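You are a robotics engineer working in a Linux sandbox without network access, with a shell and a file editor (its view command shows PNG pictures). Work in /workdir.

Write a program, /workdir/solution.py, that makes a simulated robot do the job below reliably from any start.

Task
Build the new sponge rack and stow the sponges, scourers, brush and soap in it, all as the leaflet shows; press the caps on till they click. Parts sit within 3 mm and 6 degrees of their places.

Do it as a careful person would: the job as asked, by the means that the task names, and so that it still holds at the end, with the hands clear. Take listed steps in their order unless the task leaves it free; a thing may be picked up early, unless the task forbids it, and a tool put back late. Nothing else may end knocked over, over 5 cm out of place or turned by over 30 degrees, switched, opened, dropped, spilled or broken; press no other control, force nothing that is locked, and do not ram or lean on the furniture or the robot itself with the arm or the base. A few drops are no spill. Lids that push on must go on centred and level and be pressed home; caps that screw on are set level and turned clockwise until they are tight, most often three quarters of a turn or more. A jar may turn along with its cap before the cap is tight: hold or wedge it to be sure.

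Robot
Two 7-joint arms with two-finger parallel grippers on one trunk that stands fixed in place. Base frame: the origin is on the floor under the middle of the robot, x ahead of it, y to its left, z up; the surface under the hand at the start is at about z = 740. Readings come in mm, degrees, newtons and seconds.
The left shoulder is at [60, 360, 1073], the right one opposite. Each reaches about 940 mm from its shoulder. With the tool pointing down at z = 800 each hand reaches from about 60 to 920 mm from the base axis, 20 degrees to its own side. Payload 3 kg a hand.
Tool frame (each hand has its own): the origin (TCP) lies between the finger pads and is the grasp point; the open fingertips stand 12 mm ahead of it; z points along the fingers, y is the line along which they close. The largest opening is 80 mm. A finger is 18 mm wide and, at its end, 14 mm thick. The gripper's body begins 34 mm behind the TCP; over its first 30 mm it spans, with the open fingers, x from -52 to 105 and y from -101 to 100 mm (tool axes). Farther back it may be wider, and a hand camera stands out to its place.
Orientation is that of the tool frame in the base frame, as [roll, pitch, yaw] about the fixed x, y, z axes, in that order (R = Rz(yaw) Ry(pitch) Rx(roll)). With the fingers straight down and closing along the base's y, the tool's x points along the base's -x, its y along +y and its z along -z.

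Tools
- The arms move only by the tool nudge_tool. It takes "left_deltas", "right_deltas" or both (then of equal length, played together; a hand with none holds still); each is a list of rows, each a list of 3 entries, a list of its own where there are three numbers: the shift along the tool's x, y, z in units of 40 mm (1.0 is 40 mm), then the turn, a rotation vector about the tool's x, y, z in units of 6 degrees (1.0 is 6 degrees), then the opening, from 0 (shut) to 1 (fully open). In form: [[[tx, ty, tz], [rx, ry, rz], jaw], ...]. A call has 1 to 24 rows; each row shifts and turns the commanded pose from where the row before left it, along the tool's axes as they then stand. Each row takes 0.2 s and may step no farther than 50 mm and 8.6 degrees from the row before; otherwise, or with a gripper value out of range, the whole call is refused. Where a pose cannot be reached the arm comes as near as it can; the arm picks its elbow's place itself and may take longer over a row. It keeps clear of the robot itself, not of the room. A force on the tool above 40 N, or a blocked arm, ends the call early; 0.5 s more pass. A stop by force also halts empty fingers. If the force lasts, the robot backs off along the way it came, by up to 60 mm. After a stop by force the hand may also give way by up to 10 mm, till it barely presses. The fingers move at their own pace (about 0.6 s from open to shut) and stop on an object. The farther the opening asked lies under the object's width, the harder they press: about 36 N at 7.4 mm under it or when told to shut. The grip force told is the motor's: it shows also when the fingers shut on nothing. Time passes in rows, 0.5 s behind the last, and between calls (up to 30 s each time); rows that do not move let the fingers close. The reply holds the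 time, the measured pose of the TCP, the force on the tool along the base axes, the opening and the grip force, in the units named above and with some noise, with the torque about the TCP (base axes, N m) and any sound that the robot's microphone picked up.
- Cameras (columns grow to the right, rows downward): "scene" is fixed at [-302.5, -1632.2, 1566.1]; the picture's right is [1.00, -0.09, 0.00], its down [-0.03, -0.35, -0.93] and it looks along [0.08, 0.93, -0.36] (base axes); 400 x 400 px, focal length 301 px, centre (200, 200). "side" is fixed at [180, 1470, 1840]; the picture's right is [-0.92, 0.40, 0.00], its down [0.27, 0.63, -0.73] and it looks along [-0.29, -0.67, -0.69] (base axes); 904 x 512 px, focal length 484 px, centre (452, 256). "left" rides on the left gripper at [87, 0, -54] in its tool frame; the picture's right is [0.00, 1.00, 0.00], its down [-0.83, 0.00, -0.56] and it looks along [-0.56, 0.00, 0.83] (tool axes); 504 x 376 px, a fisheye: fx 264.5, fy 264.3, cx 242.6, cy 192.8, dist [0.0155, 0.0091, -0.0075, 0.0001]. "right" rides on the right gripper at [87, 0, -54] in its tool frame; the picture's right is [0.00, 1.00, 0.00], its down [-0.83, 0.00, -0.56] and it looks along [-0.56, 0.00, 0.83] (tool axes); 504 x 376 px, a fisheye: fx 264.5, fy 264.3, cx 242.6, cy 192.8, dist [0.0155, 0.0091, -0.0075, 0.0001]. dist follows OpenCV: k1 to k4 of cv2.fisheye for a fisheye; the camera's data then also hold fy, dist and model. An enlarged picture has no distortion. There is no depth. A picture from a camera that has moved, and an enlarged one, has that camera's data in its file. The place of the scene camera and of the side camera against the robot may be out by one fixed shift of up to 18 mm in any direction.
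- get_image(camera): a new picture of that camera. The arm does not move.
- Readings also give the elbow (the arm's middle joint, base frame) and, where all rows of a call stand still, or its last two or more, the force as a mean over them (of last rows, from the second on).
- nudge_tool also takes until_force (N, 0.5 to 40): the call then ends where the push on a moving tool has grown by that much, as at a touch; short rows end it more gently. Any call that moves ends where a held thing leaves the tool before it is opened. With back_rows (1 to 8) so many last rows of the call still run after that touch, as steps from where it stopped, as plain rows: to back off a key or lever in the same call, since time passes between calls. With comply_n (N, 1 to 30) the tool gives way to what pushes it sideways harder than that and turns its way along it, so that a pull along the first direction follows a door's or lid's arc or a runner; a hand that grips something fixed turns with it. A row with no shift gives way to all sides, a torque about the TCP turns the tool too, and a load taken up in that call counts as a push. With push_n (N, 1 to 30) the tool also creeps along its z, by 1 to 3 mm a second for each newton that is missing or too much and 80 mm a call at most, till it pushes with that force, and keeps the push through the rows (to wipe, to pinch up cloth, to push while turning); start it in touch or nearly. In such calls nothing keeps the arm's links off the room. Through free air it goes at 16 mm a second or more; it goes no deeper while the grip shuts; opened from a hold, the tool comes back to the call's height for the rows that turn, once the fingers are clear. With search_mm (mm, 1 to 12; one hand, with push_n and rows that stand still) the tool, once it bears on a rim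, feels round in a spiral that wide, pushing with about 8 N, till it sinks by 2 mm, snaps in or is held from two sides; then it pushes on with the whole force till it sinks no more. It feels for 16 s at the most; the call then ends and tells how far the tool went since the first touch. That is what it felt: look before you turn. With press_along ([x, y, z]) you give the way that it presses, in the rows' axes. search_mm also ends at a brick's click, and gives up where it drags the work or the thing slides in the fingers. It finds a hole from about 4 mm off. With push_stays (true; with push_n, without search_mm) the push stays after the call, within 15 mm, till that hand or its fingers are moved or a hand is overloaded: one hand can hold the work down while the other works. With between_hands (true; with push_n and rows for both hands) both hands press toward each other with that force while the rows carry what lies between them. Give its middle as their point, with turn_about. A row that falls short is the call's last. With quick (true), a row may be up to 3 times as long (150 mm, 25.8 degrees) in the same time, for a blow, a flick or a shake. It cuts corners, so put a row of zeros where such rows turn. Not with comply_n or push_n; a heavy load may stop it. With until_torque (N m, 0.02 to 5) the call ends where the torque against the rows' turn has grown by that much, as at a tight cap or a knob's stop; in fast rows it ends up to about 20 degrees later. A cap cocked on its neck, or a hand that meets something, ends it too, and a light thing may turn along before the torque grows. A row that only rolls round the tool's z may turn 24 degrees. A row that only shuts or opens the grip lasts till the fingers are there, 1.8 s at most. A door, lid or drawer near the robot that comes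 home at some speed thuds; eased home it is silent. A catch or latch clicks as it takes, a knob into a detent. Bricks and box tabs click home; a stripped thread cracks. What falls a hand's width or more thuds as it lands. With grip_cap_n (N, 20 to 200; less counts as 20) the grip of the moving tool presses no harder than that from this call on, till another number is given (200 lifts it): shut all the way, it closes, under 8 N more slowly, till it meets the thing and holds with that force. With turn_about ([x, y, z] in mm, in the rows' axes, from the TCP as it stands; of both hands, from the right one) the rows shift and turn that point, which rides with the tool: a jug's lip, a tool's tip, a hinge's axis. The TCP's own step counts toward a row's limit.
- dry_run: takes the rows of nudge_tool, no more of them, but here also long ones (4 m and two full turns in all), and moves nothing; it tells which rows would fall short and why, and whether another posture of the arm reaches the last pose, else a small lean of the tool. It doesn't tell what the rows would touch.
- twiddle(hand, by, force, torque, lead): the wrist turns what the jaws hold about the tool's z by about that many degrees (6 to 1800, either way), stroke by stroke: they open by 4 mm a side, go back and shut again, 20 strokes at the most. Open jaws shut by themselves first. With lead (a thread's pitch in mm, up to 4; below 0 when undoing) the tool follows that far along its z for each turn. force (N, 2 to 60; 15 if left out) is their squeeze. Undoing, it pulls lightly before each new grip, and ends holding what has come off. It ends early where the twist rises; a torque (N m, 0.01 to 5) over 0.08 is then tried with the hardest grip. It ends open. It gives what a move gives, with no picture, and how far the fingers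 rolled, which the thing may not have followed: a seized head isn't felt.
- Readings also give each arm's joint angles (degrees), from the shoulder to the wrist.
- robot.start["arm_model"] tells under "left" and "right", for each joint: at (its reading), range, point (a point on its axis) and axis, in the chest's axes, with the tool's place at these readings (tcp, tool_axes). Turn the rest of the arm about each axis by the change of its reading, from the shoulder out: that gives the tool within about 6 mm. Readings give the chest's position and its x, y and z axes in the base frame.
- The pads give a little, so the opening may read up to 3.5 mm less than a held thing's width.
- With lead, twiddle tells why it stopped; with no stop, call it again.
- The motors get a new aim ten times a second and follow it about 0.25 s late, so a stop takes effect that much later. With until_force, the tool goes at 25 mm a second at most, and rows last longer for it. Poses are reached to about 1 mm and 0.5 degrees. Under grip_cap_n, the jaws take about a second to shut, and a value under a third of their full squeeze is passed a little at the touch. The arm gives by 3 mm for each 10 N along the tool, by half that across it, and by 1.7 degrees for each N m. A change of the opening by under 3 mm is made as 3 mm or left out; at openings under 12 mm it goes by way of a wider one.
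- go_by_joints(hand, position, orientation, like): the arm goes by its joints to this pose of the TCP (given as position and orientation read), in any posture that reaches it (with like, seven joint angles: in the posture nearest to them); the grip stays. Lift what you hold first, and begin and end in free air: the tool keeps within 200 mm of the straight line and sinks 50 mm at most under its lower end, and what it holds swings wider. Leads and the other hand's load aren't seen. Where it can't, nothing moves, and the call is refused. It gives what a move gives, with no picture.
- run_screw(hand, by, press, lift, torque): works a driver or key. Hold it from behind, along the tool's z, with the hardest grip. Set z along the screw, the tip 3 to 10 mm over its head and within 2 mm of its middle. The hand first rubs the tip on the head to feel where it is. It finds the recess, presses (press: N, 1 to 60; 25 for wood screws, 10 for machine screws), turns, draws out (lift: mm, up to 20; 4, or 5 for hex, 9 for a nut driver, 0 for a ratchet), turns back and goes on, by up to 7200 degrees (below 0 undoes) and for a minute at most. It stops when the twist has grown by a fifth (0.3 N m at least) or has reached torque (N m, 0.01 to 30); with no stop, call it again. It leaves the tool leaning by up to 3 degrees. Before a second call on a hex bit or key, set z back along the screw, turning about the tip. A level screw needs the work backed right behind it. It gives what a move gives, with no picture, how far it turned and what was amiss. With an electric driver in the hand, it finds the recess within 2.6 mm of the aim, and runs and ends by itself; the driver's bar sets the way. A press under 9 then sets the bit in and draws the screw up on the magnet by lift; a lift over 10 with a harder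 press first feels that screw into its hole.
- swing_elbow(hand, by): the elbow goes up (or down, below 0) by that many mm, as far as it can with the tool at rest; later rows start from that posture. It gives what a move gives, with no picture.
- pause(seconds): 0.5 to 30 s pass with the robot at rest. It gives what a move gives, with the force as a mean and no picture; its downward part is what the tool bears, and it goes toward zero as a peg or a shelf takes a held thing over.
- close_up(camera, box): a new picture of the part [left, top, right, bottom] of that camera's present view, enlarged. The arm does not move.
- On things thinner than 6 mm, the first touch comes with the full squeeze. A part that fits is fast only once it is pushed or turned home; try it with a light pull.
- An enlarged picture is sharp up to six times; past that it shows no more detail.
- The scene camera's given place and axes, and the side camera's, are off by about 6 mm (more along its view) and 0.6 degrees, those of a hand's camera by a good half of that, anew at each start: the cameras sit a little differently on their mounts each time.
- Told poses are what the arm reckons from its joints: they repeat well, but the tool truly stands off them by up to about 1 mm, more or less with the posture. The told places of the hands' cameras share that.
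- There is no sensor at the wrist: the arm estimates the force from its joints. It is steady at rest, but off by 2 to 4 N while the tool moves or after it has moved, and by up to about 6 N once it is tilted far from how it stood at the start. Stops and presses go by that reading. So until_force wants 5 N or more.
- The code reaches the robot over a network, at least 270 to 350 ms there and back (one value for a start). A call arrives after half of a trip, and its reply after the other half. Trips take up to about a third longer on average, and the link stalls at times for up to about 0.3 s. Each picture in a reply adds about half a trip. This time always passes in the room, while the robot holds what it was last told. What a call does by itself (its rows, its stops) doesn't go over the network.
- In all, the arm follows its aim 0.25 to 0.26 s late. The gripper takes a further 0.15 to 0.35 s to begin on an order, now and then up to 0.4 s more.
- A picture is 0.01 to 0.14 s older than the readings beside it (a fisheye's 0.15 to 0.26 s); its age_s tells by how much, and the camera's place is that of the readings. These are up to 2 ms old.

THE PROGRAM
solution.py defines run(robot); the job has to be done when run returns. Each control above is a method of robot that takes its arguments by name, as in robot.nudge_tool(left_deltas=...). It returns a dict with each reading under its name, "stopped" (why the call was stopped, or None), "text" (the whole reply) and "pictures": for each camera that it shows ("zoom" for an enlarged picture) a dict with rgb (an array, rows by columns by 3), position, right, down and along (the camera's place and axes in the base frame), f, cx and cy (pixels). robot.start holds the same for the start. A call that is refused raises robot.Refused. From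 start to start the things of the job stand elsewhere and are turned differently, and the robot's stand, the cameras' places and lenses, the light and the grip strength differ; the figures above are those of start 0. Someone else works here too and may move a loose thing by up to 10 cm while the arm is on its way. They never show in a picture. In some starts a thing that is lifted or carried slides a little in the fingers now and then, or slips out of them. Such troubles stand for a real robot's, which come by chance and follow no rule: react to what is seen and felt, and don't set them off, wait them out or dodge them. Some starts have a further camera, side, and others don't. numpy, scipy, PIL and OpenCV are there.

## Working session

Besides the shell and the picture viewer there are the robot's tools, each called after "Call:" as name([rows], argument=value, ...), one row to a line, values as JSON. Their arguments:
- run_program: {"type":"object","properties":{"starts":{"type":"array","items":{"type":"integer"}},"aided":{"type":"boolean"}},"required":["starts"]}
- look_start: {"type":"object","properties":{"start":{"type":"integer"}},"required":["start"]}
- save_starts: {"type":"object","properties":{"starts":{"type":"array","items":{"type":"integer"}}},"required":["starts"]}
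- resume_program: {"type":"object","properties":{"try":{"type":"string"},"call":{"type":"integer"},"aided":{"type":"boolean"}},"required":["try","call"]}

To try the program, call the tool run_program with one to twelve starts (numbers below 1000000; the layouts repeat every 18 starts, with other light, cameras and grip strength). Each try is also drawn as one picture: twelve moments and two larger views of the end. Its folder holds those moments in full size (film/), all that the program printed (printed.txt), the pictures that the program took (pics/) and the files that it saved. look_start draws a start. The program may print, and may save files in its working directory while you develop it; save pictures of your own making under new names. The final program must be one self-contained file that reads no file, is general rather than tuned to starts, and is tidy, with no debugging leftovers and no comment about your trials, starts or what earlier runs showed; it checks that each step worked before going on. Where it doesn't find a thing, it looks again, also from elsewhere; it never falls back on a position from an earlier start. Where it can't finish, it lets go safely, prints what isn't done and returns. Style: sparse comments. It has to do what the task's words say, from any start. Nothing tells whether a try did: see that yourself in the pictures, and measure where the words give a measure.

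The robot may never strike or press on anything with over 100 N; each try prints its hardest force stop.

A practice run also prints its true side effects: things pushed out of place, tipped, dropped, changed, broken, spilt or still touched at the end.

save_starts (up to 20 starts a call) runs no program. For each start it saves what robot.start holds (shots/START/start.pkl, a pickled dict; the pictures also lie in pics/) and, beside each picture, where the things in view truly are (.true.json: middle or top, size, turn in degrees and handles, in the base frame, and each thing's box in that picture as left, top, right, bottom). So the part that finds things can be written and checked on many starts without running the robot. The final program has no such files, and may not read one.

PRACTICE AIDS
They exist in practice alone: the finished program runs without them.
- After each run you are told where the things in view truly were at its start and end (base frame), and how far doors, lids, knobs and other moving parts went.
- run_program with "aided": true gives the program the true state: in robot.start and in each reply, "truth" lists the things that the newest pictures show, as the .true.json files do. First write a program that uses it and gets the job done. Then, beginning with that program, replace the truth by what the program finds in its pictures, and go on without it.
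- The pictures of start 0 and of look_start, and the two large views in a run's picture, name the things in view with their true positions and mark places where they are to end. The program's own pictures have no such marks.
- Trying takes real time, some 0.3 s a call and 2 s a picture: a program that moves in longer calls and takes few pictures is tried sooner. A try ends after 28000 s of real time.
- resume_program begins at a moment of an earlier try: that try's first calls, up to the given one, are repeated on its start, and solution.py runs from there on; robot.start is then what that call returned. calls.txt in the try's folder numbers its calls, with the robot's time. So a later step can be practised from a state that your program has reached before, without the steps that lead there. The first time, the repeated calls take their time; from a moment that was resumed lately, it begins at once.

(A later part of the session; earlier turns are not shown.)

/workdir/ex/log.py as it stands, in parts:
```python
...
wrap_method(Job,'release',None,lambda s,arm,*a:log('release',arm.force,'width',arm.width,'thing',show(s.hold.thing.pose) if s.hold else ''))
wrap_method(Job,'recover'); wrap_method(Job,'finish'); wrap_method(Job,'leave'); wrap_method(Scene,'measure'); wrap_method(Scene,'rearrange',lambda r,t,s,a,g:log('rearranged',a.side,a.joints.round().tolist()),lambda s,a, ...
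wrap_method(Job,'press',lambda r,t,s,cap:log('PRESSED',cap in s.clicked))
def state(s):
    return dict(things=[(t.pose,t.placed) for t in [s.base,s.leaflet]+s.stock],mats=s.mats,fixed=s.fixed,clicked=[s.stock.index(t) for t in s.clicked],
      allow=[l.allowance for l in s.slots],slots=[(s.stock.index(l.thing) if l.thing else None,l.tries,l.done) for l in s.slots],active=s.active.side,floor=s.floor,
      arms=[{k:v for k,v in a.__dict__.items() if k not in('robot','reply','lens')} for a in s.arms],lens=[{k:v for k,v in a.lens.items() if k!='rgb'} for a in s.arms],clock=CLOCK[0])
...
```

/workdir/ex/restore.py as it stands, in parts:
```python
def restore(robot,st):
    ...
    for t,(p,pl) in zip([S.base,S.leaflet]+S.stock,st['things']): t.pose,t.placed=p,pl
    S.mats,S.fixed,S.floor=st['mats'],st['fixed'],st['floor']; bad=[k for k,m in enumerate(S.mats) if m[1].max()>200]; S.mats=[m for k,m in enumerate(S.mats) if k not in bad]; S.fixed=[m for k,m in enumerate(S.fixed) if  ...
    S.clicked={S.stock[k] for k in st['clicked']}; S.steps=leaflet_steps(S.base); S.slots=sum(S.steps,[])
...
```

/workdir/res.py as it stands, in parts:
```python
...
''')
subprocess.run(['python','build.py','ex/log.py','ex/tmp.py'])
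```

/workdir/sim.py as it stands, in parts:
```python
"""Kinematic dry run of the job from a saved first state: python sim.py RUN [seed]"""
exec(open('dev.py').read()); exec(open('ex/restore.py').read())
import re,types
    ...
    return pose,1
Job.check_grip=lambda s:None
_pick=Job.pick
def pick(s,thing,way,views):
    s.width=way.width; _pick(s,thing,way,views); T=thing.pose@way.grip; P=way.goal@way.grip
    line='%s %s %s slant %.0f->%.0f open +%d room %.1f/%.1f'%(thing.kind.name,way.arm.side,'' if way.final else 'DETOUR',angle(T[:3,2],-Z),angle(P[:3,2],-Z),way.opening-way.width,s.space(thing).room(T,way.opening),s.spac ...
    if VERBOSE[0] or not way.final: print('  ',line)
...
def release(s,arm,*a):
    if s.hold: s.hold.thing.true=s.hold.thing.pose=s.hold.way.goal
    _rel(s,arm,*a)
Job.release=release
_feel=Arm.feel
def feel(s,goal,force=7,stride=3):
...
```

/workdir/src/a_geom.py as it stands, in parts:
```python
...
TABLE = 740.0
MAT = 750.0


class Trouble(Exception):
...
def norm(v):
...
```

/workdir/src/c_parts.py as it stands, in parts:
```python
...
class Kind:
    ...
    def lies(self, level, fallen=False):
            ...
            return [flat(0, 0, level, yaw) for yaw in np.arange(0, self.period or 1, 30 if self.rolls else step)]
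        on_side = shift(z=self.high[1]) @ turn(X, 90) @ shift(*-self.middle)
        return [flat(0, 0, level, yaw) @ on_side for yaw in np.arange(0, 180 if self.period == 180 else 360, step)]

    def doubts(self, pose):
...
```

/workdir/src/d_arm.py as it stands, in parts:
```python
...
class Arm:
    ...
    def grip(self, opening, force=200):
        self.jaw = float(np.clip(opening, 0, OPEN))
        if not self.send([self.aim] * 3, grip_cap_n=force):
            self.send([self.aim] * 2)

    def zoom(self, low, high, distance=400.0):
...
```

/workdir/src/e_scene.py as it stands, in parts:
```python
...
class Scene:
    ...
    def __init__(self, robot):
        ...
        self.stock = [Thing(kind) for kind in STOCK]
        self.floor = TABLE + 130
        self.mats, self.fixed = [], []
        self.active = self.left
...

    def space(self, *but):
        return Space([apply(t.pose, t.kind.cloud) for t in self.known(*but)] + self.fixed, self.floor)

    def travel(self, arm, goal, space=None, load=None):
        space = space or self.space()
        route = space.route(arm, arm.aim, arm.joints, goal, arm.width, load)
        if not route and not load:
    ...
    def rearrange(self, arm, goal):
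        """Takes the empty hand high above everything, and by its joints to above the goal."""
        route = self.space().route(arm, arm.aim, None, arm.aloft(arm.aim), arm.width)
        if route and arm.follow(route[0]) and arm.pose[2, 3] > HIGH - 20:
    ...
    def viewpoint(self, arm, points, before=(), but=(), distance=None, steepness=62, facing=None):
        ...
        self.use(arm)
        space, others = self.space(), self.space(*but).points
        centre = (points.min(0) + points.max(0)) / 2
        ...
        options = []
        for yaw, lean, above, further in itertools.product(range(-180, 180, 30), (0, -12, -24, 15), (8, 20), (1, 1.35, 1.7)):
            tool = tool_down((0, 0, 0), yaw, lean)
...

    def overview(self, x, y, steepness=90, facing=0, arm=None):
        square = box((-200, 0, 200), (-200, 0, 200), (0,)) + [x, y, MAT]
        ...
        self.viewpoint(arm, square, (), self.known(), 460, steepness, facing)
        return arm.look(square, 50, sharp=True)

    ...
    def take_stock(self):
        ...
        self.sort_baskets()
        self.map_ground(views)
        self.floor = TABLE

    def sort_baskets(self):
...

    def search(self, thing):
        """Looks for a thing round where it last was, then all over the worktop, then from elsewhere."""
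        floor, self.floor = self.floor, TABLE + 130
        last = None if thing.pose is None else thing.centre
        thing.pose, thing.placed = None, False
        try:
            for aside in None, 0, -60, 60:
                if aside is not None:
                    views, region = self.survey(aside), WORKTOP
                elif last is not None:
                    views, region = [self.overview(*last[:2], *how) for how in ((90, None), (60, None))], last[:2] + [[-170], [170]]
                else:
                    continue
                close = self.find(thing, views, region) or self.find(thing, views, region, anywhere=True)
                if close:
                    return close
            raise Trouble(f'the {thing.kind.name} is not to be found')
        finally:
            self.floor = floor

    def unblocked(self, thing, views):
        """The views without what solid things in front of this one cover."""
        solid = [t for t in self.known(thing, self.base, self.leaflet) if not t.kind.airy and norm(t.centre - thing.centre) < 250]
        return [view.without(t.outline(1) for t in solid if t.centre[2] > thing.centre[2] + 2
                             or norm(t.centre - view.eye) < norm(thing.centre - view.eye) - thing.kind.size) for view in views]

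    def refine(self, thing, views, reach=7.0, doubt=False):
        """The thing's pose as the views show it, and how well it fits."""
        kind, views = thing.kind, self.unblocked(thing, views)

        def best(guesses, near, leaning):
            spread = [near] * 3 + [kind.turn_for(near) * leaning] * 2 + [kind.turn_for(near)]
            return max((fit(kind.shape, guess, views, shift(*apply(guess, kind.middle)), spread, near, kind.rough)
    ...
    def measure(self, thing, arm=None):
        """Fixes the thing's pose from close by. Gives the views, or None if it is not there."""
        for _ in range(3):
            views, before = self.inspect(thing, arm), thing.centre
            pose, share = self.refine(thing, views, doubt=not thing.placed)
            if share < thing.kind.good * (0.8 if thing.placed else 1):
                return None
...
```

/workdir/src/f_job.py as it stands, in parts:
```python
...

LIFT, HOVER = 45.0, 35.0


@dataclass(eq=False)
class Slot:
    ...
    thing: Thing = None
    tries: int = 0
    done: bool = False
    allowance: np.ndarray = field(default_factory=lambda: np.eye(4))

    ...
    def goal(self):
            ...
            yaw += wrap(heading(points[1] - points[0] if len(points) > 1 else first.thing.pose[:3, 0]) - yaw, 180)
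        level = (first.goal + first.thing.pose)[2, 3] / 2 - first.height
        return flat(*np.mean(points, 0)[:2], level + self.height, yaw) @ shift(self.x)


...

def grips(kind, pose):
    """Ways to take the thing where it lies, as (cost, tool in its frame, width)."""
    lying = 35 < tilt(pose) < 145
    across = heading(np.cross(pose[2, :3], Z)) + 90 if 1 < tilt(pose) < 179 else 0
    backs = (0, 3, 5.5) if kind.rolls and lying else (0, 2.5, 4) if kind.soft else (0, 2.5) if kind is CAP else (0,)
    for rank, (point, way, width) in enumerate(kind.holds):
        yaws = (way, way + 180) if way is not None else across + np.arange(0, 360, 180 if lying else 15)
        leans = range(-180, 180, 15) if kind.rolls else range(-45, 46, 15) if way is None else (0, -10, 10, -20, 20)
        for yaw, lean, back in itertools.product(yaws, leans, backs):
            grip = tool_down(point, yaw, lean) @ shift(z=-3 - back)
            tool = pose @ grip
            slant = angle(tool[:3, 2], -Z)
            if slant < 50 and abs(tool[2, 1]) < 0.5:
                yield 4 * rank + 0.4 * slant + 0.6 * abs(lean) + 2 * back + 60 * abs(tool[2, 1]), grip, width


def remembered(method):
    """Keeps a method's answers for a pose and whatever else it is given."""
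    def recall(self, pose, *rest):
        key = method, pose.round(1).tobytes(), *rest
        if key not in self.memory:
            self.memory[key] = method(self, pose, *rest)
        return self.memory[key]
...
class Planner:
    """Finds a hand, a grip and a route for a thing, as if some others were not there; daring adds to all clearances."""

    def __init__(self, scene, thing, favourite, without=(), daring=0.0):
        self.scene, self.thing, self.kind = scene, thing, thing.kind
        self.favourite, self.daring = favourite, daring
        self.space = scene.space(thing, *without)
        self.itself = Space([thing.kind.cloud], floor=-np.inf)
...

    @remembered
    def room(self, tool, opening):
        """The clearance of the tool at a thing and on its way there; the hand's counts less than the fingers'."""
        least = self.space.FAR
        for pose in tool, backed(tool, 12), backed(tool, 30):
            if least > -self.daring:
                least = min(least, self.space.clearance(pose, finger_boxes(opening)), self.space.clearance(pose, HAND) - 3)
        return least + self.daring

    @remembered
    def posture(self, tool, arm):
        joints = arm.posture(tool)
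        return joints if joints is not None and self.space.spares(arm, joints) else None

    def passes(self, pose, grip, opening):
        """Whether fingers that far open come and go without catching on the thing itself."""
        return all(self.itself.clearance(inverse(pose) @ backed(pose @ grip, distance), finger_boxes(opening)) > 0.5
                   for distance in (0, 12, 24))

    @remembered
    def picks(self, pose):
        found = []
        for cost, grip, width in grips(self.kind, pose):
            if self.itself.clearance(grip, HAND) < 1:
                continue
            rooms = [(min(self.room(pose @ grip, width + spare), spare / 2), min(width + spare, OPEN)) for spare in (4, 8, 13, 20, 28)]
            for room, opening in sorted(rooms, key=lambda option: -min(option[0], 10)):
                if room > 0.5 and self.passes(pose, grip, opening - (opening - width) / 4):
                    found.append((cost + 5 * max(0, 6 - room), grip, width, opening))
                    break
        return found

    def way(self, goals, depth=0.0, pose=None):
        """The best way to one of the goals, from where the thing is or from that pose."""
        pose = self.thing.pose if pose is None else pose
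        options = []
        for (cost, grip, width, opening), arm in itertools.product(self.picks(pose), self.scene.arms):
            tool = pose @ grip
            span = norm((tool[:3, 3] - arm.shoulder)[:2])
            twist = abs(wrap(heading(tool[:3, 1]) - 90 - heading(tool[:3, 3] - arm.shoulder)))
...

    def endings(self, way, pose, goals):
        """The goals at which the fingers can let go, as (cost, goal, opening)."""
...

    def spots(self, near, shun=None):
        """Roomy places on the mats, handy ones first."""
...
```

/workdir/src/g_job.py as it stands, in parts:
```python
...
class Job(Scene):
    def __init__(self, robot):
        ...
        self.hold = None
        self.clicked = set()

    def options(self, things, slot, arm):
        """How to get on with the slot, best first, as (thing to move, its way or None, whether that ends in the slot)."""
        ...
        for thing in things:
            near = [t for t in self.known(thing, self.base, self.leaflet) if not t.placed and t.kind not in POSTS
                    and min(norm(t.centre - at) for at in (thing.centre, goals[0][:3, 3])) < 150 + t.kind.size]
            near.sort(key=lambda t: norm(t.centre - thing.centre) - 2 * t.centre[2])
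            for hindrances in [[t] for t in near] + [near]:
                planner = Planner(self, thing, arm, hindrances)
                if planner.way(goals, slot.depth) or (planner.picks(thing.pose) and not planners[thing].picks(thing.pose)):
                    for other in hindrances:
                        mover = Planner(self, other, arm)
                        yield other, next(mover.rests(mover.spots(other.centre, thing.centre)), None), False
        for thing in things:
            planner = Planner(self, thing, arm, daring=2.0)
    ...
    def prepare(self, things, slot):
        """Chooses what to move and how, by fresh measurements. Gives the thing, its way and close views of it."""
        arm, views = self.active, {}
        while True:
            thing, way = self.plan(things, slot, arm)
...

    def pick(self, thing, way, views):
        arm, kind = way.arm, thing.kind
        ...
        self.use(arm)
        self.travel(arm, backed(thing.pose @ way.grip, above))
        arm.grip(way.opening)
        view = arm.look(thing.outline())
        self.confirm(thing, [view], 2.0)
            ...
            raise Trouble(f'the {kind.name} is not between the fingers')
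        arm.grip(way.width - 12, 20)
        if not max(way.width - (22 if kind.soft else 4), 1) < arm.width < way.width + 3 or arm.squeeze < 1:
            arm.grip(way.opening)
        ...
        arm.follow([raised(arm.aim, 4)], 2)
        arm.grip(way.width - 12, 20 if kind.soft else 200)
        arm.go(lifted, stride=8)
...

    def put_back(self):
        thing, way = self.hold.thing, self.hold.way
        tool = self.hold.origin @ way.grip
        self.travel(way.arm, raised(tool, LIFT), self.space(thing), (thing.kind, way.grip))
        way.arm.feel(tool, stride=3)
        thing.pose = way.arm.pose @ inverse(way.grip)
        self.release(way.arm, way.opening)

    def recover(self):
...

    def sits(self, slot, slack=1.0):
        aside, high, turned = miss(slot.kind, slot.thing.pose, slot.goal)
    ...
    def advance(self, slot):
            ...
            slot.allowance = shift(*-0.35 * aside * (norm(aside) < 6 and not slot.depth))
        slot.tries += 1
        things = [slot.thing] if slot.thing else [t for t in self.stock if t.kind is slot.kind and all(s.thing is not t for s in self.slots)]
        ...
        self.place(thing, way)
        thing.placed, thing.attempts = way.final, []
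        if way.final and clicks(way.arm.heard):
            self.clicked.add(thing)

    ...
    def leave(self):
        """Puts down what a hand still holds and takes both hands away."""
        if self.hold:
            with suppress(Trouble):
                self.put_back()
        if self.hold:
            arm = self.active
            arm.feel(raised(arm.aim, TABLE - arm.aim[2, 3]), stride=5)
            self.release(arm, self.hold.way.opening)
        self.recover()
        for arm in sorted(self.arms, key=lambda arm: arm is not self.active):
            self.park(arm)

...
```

View /workdir/v/a.png

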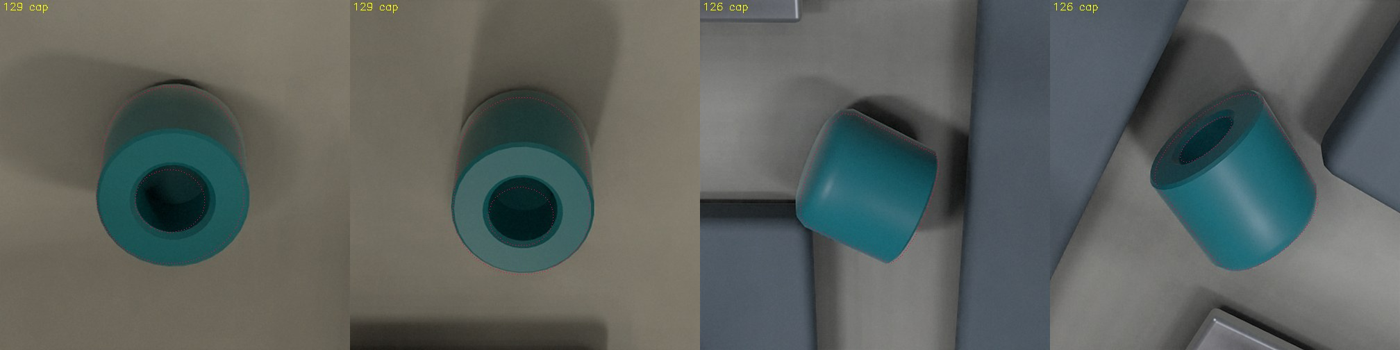

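```bash
cd /workdir; python - <<'E'
from sub import sub
# ---- parts
sub('c',"""        on_side = shift(z=self.high[1]) @ turn(X, 90) @ shift(*-self.middle)
        return [flat(0, 0, level, yaw) @ on_side for yaw in np.arange(0, 180 if self.period == 180 else 360, step)]
""","""        return [flat(0, 0, level, yaw) @ self.tipped(90) for yaw in np.arange(0, 180 if self.period == 180 else 360, step)]

    def tipped(self, degrees):
        pose = turn(X, degrees) @ shift(*-self.middle)
        return raised(pose, -apply(pose, self.hull)[:, 2].min())
""")
sub('a',"MAT = 750.0\n","MAT = 750.0\nTALLEST = MAT + 105     # no loose thing stands higher\n")
# ---- arm
sub('d',"""        if not self.send([self.aim] * 3, grip_cap_n=force):
            self.send([self.aim] * 2)
""","""        for _ in range(3):
            if self.send([self.aim] * 3, grip_cap_n=force):
                return
""")
# ---- scene
sub('e',"""        self.floor = TABLE + 130
        self.mats, self.fixed = [], []""","""        self.mats, self.fixed = [], []""")
sub('e',"""    def space(self, *but):
        return Space([apply(t.pose, t.kind.cloud) for t in self.known(*but)] + self.fixed, self.floor)

    def travel(self, arm, goal, space=None, load=None):
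        space = space or self.space()
""","""    def space(self, *but, floor=TABLE):
        return Space([apply(t.pose, t.kind.cloud) for t in self.known(*but)] + self.fixed, floor)

    def travel(self, arm, goal, space=None, load=None):
        \"\"\"An empty hand stays above all loose things, wherever they may be by now.\"\"\"
        space = space or self.space(floor=TALLEST)
""")
sub('e',"route = self.space().route(arm, arm.aim, None,","route = self.space(floor=TALLEST).route(arm, arm.aim, None,")
sub('e',"space, others = self.space(), self.space(*but).points","space, others = self.space(floor=TALLEST), self.space(*but).points")
sub('e',"(8, 20), (1, 1.35, 1.7)):","(8, 20), (1, 1.2, 1.4, 1.7)):")
sub('e',"""    def overview(self, x, y, steepness=90, facing=0, arm=None):""","""    def overview(self, x, y, steepness=90, facing=None, arm=None, sharp=True):""")
sub('e',"return arm.look(square, 50, sharp=True)","return arm.look(square, 50, sharp=sharp)")
sub('e',"""        self.map_ground(views)
        self.floor = TABLE
""","""        self.map_ground(views)
""")
s=open('src/e_scene.py').read()
a=s.index('    def search('); b=s.index('    def unblocked')
s=s[:a]+'''    def search(self, thing):
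        """Looks for a thing round where it last was, then all over the worktop, then from elsewhere."""
        last = None if thing.pose is None else thing.centre
        thing.pose, thing.placed = None, False
        for aside in None, 0, -60, 60:
            if aside is not None:
                views, region = self.survey(aside), WORKTOP
            elif last is not None:
                views, region = [self.overview(*last[:2], steepness) for steepness in (90, 60)], last[:2] + [[-170], [170]]
            else:
                continue
            close = self.find(thing, views, region) or self.find(thing, views, region, anywhere=True)
            if close:
                return close
        raise Trouble(f'the {thing.kind.name} is not to be found')

    def glance(self, *places):
        """Makes sure that the loose things round these places have not been moved."""
        doubtful = []
        near = [t for t in self.loose() if min(norm((t.centre - place)[:2]) for place in places) < 200 + t.kind.size]
        while near:
            centres = np.array([t.centre for t in near if norm(t.centre - near[0].centre) < 340])
            view = self.overview(*(centres.min(0) + centres.max(0))[:2] / 2, sharp=False)
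            for thing in [t for t in near if t is near[0] or view.shows(view.project(t.outline())).all()]:
                near.remove(thing)
                kind, seen = thing.kind, self.unblocked(thing, [view.cropped(thing.outline(), 20)])
                if fit(kind.shape, thing.pose, seen, shift(*thing.centre), [2, 2, 1, 0, 0, 1], 4, 1.5, 1.0)[1] < 0.6 * kind.good:
                    doubtful.append(thing)
        for thing in doubtful:
            self.locate(thing)

'''+s[b:]
open('src/e_scene.py','w').write(s)
sub('e',"""    def space(self, *but, floor""","""    def loose(self):
        return [t for t in self.stock if t.pose is not None and not t.placed]

    def space(self, *but, floor""")
# ---- planning
sub('f',"""    tries: int = 0
""","""    tries: int = 0
    placings: int = 0
""")
sub('f',"""        level = (first.goal + first.thing.pose)[2, 3] / 2 - first.height
        return flat(*np.mean(points, 0)[:2], level + self.height, yaw) @ shift(self.x)
""","""        halfway = (first.goal + first.thing.pose)[:3, 3] / 2    # between where the parent belongs and where it is
        x, y, _ = np.mean(points, 0) if self.depth else halfway
        return flat(x, y, halfway[2] - first.height + self.height, yaw) @ shift(self.x)
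""")
s=open('src/f_job.py').read()
a=s.index('def grips'); b=s.index('def remembered')
s=s[:a]+'''def grips(kind, pose):
    """Ways to take the thing where it lies, as (cost, tool in its frame, width)."""
    lying = 35 < tilt(pose) < 145
    across = heading(np.cross(pose[2, :3], Z)) + 90 if 1 < tilt(pose) < 179 else 0
    backs = (0, 3, 5.5) if kind.rolls and lying else (0, 2.5, 4) if kind.soft else (0, 2.5, 5.5, 9) if kind is CAP else (0,)
    found = []
    for rank, (point, way, width) in enumerate(kind.holds):
        yaws = (way, way + 180) if way is not None else across + np.arange(0, 360, 180 if lying else 15)
        leans = range(-180, 180, 15) if kind.rolls else range(-45, 46, 15) if way is None else (0, -10, 10, -20, 20)
        for yaw, lean, back in itertools.product(yaws, leans, backs):
            found.append((4 * rank + 0.6 * abs(lean) + back + back ** 2 / 2, tool_down(point, yaw, lean) @ shift(z=-3 - back), width))
    if kind is CAP and lying:
        for yaw, flip, back in itertools.product(range(0, 360, 15), (90, -90), (6, 9.5, 13)):
            found.append((70 + 2 * back, flat(*kind.middle, across + yaw) @ turn(X, flip) @ shift(z=-back), kind.high[2]))
    for cost, grip, width in found:
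        tool = pose @ grip
        slant = angle(tool[:3, 2], -Z)
        if slant < 50 and abs(tool[2, 1]) < 0.5:
            yield cost + 0.4 * slant + 60 * abs(tool[2, 1]), grip, width


'''+s[b:]
a=s.index('    @remembered\n    def picks'); b=s.index('    def endings')
s=s[:a]+'''    @remembered
    def opening(self, grip, width, pose):
        """The best opening to come with, as (what its tightness costs, opening), or None."""
        pose = np.reshape(pose, (4, 4))
        if self.itself.clearance(grip, HAND) > 1:
            rooms = [(min(self.room(pose @ grip, width + spare), spare / 2), spare) for spare in (4, 8, 13, 20, 28)]
            for room, spare in sorted(rooms, key=lambda option: -round(min(option[0], 10), 1)):
                if room > 0.5 and self.passes(pose, grip, width + 0.75 * spare):
                    return 5 * max(0, 6 - room), min(width + spare, OPEN)

    def picks(self, pose, limit=lambda: np.inf):
        """Ways to take the thing from that pose, with their costs, as long as these stay under the limit."""
        options = []
        for (cost, grip, width), arm in itertools.product(grips(self.kind, pose), self.scene.arms):
            tool = pose @ grip
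            way = tool[:3, 3] - arm.shoulder
            cost += abs(wrap(heading(tool[:3, 1]) - 90 - heading(way))) / 10 + max(0, norm(way[:2]) - 650) / 10
            cost += sum(8 + 14 * (gap(tool, old)[1] < 20) for other, old in self.thing.attempts if other is arm)
            options.append((cost + 30 * (arm is not self.favourite), arm, grip, width))
        for cost, arm, grip, width in sorted(options, key=lambda option: option[0]):
            opening = cost < limit() and self.opening(grip, width, tuple(pose.flat))
            if opening and cost + opening[0] < limit() and self.posture(pose @ grip, arm) is not None:
                yield cost + opening[0], Way(arm, grip, width, opening[1])

    def can_pick(self):
        return any(self.picks(self.thing.pose))

    def way(self, goals, depth=0.0, pose=None):
        """The best way to one of the goals, from where the thing is or from that pose."""
        pose = self.thing.pose if pose is None else pose
        least, best = np.inf, None
        for cost, way in self.picks(pose, lambda: least - 3):
            way.depth = depth
            for extra, goal, parting in sorted(self.endings(way, pose, goals), key=lambda ending: ending[0]):
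                if cost + extra < least - 3 and self.carries(way, pose @ way.grip, goal @ way.grip):
                    least, best, way.goal, way.parting = cost + extra, way, goal, parting
        return best

'''+s[b:]
a=s.index('    def spots')
s=s[:a]+'''    def spots(self, near, shun=()):
        """Roomy places on the mats, handy ones first."""
        reach = norm(self.kind.hull[:, :2]).max() + 4
        grids = [apply(pose, box(*(np.arange(-h, h, 10) for h in half - reach - 15), (0,)).reshape(-1, 3)) for pose, half in self.scene.mats]
        spots, points = np.vstack([np.zeros((0, 3)), *grids]), self.space.points
        room = cKDTree(points[points[:, 2] > MAT + 2, :2]).query(spots[:, :2])[0] - reach
        chosen = []
        for k in np.argsort(norm(spots - near) / 5 - np.minimum(room, 90)):
            if room[k] > 8 and all(norm(spots[k] - other) > 60 for other in chosen) and all(norm(spots[k] - other) > 160 for other in shun):
                chosen.append(spots[k])
        return chosen[:6]

    def rests(self, spots):
        """Ways to put the thing down at the spots, upright if possible; an upturned one is tipped to fall on its side."""
        kind, poses = self.kind, []
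        for degrees in (110, 120) if tilt(self.thing.pose) > 135 else (0, 90) if kind.rolls else (0,):
            yaws = range(0, 360 if degrees else kind.period or 1, 45)
            poses += [flat(*spot, yaw) @ kind.tipped(degrees) for spot in spots for yaw in yaws]
        return filter(None, (self.way(alike(kind, pose)) for pose in poses))

    def aside(self, *shun):
        """A way to a place on a mat that is away from these points."""
        return next(self.rests(self.spots(self.thing.centre, shun)), None)

    def detour(self, goals, depth):
        """A way to a place on a mat from where the thing can be taken better."""
        pose = self.thing.pose
        for way in self.rests(self.spots((pose + goals[0])[:3, 3] / 2)) if self.can_pick() else ():
            if tilt(pose) > 135 or self.way(goals, depth, way.goal):
                return way
'''
open('src/f_job.py','w').write(s)
sub('f',"""    def __init__(self, scene, thing, favourite, without=(), daring=0.0):""","""    def __init__(self, scene, thing, favourite, space=None, daring=0.0):""")
sub('f',"self.space = scene.space(thing, *without)","self.space = space or scene.space(thing)")
sub('f',"for a thing, as if some others were not there; daring","for a thing; daring")
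# ---- job
sub('g',"""            near = [t for t in self.known(thing, self.base, self.leaflet) if not t.placed and t.kind not in POSTS
""","""            near = [t for t in self.loose() if t is not thing and t.kind not in POSTS
""")
sub('g',"""                planner = Planner(self, thing, arm, hindrances)
                if planner.way(goals, slot.depth) or (planner.picks(thing.pose) and not planners[thing].picks(thing.pose)):
                    for other in hindrances:
                        mover = Planner(self, other, arm)
                        yield other, next(mover.rests(mover.spots(other.centre, thing.centre)), None), False
""","""                planner = Planner(self, thing, arm, self.space(thing, *hindrances))
                if planner.way(goals, slot.depth) if planners[thing].can_pick() else planner.can_pick():
                    for other in hindrances:
                        yield other, Planner(self, other, arm).aside(thing.centre, goals[0][:3, 3]), False
""")
sub('g',"""        arm, views = self.active, {}
""","""        self.glance(things[0].centre, slot.goal[:3, 3])
        arm, views = self.active, {}
""")
sub('g',"""        self.travel(arm, backed(thing.pose @ way.grip, above))
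        arm.grip(way.opening)
""","""        self.descend(arm, backed(thing.pose @ way.grip, above), way.opening)
""")
sub('g',"""    def pick(self, thing, way, views):""","""    def descend(self, arm, goal, opening):
        \"\"\"Comes to the goal from above all loose things, feeling its way down.\"\"\"
        high = next(pose for pose in (raised(goal, 10 * k) for k in itertools.count()) if Space(floor=TALLEST).room(pose, OPEN) > 5)
        if self.space().room(high, arm.width) < 10:
            arm.grip(opening)
        self.travel(arm, high)
        arm.grip(opening)
        if not arm.feel(goal, 8, 5) and gap(arm.pose, goal)[0] > 5:
            arm.go(high)
            raise Trouble(f'the {arm.side} hand met something on its way down')

    def pick(self, thing, way, views):""")
sub('g',"""        arm.grip(way.width - 12, 20)
        if not max(way.width - (22 if kind.soft else 4), 1)""","""        shut = way.width - (19 if kind.soft else 12)
        arm.grip(shut, 20)
        if not max(way.width - (28 if kind.soft else 4), 1)""")
sub('g',"arm.grip(way.width - 12, 20 if kind.soft else 200)","arm.grip(shut, 20 if kind.soft else 200)")
sub('g',"""    def put_back(self):
        thing, way = self.hold.thing, self.hold.way
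        tool = self.hold.origin @ way.grip
        self.travel(way.arm, raised(tool, LIFT), self.space(thing), (thing.kind, way.grip))
        way.arm.feel(tool, stride=3)
""","""    def put_back(self):
        \"\"\"Sets the held thing down where it came from, or else where the hand is.\"\"\"
        thing, way = self.hold.thing, self.hold.way
        with suppress(Trouble):
            self.travel(way.arm, raised(self.hold.origin @ way.grip, LIFT), self.space(thing), (thing.kind, way.grip))
        lowest = apply(way.arm.pose @ inverse(way.grip), thing.kind.hull)[:, 2].min()
        way.arm.feel(raised(way.arm.aim, max(TABLE, apply(self.hold.origin, thing.kind.hull)[:, 2].min()) - lowest), stride=3)
""")
sub('g',"""        if self.hold:
            with suppress(Trouble):
                self.put_back()
        if self.hold:
            arm = self.active
            arm.feel(raised(arm.aim, TABLE - arm.aim[2, 3]), stride=5)
            self.release(arm, self.hold.way.opening)
        self.recover()
""","""        with suppress(Trouble):
            self.recover()
""")
s=open('src/g_job.py').read()
a=s.index('    def sits('); b=s.index('        slot.tries += 1')
s=s[:a]+'''    def sits(self, slot, leeway=3.0):
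        aside, high, turned = miss(slot.kind, slot.thing.pose, slot.goal)
        slack = max(leeway / 3, 0.85)
        return norm(aside) < leeway and high < (5 if slot.kind.soft else 3.8) * slack and turned < 6 * slack

    def make_room(self):
        """Moves a thing away that the finished rack would keep the hands from; tells whether there was one."""
        rack = apply(self.base.pose, box(np.arange(-145, 146, 5), np.linspace(-48, 48, 13), np.arange(30, 181, 10)))
        for thing in self.loose():
            if thing.kind not in POSTS and norm(rack - thing.centre).min() < 130 and not thing.kind.airy:
                space = Space([self.space(*self.loose()).points, rack])
                if not Planner(self, thing, self.active, space, -1.5).can_pick():
                    views = self.locate(thing)
                    way = Planner(self, thing, self.active).aside(*apply(self.base.pose, box((-PITCH, 0, PITCH), (0,), (0,))))
                    if way:
                        self.pick(thing, way, views)
                        self.place(thing, way)
                        return True
        return False

    def advance(self, slot):
        """Takes a step nearer to having the slot filled, or finds that it is."""
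        if slot.thing and slot.thing.placed:
            self.locate(slot.thing, self.active)
            if self.sits(slot, max(LEEWAYS[min(slot.placings, 6)], 2.6 * bool(slot.depth))) or slot.thing in self.clicked:
                slot.thing.placed = True
                if slot.kind is CAP and slot.thing not in self.clicked:
                    self.press(slot.thing)
                slot.done, slot.placings = True, max(slot.placings, 4)
                return
            aside = miss(slot.kind, slot.thing.pose, slot.goal)[0]
            slot.allowance = shift(*-0.35 * aside * (norm(aside) < 6 and not slot.depth))
'''+s[b:]
open('src/g_job.py','w').write(s)
sub('g',"""        thing.placed, thing.attempts = way.final, []
""","""        thing.placed, thing.attempts = way.final, []
        slot.placings += way.final
""")
sub('g',"""                self.recover()
                self.advance(slot)
""","""                self.recover()
                if step is self.steps[1] and self.clearings:
                    self.clearings -= 1
                    self.clearings *= self.make_room()
                else:
                    self.advance(slot)
""")
sub('g',"""        self.clicked = set()
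""","""        self.clicked = set()
        self.clearings = 6
""")
sub('f',"LIFT, HOVER = 45.0, 35.0\n","LIFT, HOVER = 45.0, 35.0\nLEEWAYS = 1.5, 1.5, 1.7, 2.0, 2.4, 3.0, 7.5     # how far off a thing may sit, by the times it has been set down\n")
sub('ex/log.py',"active=s.active.side,floor=s.floor,","active=s.active.side,placings=[l.placings for l in s.slots],clearings=s.clearings,")
sub('ex/log.py',"wrap_method(Job,'recover');","wrap_method(Job,'make_room',lambda r,t,s:log('make_room',r)); wrap_method(Job,'recover');")
sub('ex/restore.py',"S.mats,S.fixed,S.floor=st['mats'],st['fixed'],st['floor'];","S.mats,S.fixed=st['mats'],st['fixed']; S.clearings=st.get('clearings',6);")
sub('ex/restore.py',"    return S","    for l,a in zip(S.slots,st.get('placings',[])): l.placings=a\n    return S")
sub('sim.py',"Job.check_grip=lambda s:None","Job.check_grip=lambda s:None\ndef glance(s,*p):\n    near=[t for t in s.loose() if min(norm((t.centre-q)[:2]) for q in p)<200+t.kind.size]\n    if near: s.overview(*near[0].centre[:2],sharp=False)\nScene.glance=glance")
sub('sim.py',"    if s.hold: s.hold.thing.true=s.hold.thing.pose=s.hold.way.goal","""    if s.hold:
        g=s.hold.way.goal; k=s.hold.thing.kind
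        if tilt(g)>100: g=flat(*apply(g,k.middle)[:2],MAT,heading(g[:3,2])+90)@k.tipped(90)
        s.hold.thing.true=s.hold.thing.pose=g""")
E
grep -n "floor" src/[eg]*.py | cut -c1-120
(python sim.py '021_start[89]' -v > v/s1.txt 2>&1 & python sim.py '021_start1[34]' -v > v/s2.txt 2>&1; wait); grep -hv 'post\|basket\|sponge' v/s1.txt v/s2.txt | cut -c1-130
```

```text
src/e_scene.py:39:    def space(self, *but, floor=TABLE):
src/e_scene.py:40:        return Space([apply(t.pose, t.kind.cloud) for t in self.known(*but)] + self.fixed, floor)
src/e_scene.py:44:        space = space or self.space(floor=TALLEST)
src/e_scene.py:55:        route = self.space(floor=TALLEST).route(arm, arm.aim, None, arm.aloft(arm.aim), arm.width)
src/e_scene.py:84:        space, others = self.space(floor=TALLEST), self.space(*but).points
src/e_scene.py:217:        floor = np.union1d(patches[[2, -3]], patches[:, [2, -3]])
src/e_scene.py:218:        for k in np.setdiff1d(np.flatnonzero(np.bincount(patches.ravel())[1:] > 1500) + 1, floor):
src/g_job.py:75:        high = next(pose for pose in (raised(goal, 10 * k) for k in itertools.count()) if Space(floor=TA
   drip pan left  slant 10->10 open +8 room 2.2/3.5 part +6 grip [-1.0, -41.0, 17.0]
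   cap left DETOUR slant 0->31 open +4 room 0.3/6.6 part +6 grip [-9.0, -9.0, 10.0]
   cap left  slant 0->90 open +13 room 4.9/4.4 part +6 grip [-6.0, -2.0, 11.0]
   cap right  slant 0->0 open +8 room 2.5/6.3 part +6 grip [-0.0, -0.0, 16.0]
   scourer right  slant 0->0 open +13 room 8.0/2.8 part +6 grip [-0.0, -0.0, 23.0]
   scourer right  slant 0->0 open +20 room 11.8/4.5 part +6 grip [-0.0, -0.0, 26.0]
   brush right  slant 0->0 open +20 room 25.0/10.7 part +6 grip [0.0, 0.0, 52.0]
   soap right  slant 15->15 open +20 room 25.0/25.0 part +6 grip [-0.0, -1.0, 88.0]
021_start8 ok {'look': 173, 'call': 397, 'unw': 9} 57s
   drip pan left  slant 10->10 open +4 room 2.1/3.5 part +6 grip [-1.0, -41.0, 17.0]
   cap left DETOUR slant 0->9 open +8 room 3.1/2.7 part +6 grip [1.0, -8.0, 11.0]
   cap left  slant 0->90 open +13 room 4.9/4.4 part +6 grip [-0.0, -6.0, 11.0]
   cap right  slant 0->0 open +4 room 1.6/6.3 part +6 grip [-0.0, -0.0, 16.0]
   scourer right  slant 0->0 open +20 room 7.8/2.8 part +6 grip [-0.0, -0.0, 23.0]
   scourer right  slant 0->0 open +8 room 6.4/4.5 part +6 grip [-0.0, -0.0, 26.0]
   brush right  slant 0->0 open +20 room 25.0/13.4 part +6 grip [-0.0, -0.0, 52.0]
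   soap right  slant 15->15 open +28 room 25.0/25.0 part +30 grip [1.0, -0.0, 88.0]
021_start9 ok {'look': 173, 'call': 398, 'unw': 10} 56s
   drip pan left  slant 0->0 open +13 room 2.9/3.7 part +6 grip [-22.0, 41.0, 17.0]
no clear way for the left arm; trying again
   drip pan left  slant 0->0 open +4 room 4.6/4.7 part +6 grip [-22.0, 41.0, 20.0]
   cap right  slant 30->60 open +4 room 0.2/2.6 part +6 grip [-0.0, 5.0, 14.0]
no clear way for the right arm; trying again
   cap right DETOUR slant 30->40 open +8 room 3.9/5.3 part +6 grip [0.0, 6.0, 1.0]
   cap right  slant 1->90 open +8 room 4.6/3.8 part +6 grip [0.0, 6.0, 11.0]
   scourer right  slant 0->0 open +20 room 11.5/4.9 part +6 grip [-0.0, -0.0, 26.0]
   scourer right  slant 0->0 open +20 room 12.2/4.3 part +6 grip [-0.0, -0.0, 26.0]
   brush right  slant 3->15 open +20 room 25.0/9.3 part +6 grip [1.0, 0.0, 51.0]
   soap right  slant 15->15 open +20 room 25.0/25.0 part +6 grip [-0.0, -1.0, 88.0]
021_start13 ok {'look': 188, 'call': 430, 'unw': 10} 91s
   drip pan left  slant 10->10 open +13 room 6.8/3.5 part +6 grip [-1.0, 41.0, 17.0]
no clear way for the left arm; trying again
   drip pan left  slant 0->0 open +4 room 4.5/4.8 part +6 grip [-0.0, 41.0, 17.0]
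   cap right  slant 15->15 open +8 room 1.4/4.1 part +6 grip [-1.0, -1.0, 16.0]
   cap right  slant 0->90 open +13 room 2.8/4.0 part +6 grip [2.0, 6.0, 11.0]
   scourer right  slant 0->0 open +13 room 7.7/2.8 part +6 grip [-0.0, -0.0, 23.0]
   scourer right  slant 0->0 open +8 room 4.7/4.2 part +6 grip [-0.0, -0.0, 26.0]
   brush right  slant 11->30 open +20 room 25.0/7.7 part +6 grip [1.0, -0.0, 51.0]
   soap right  slant 0->0 open +20 room 25.0/25.0 part +6 grip [-0.0, -0.0, 88.0]
021_start14 ok {'look': 176, 'call': 410, 'unw': 7} 66s
```

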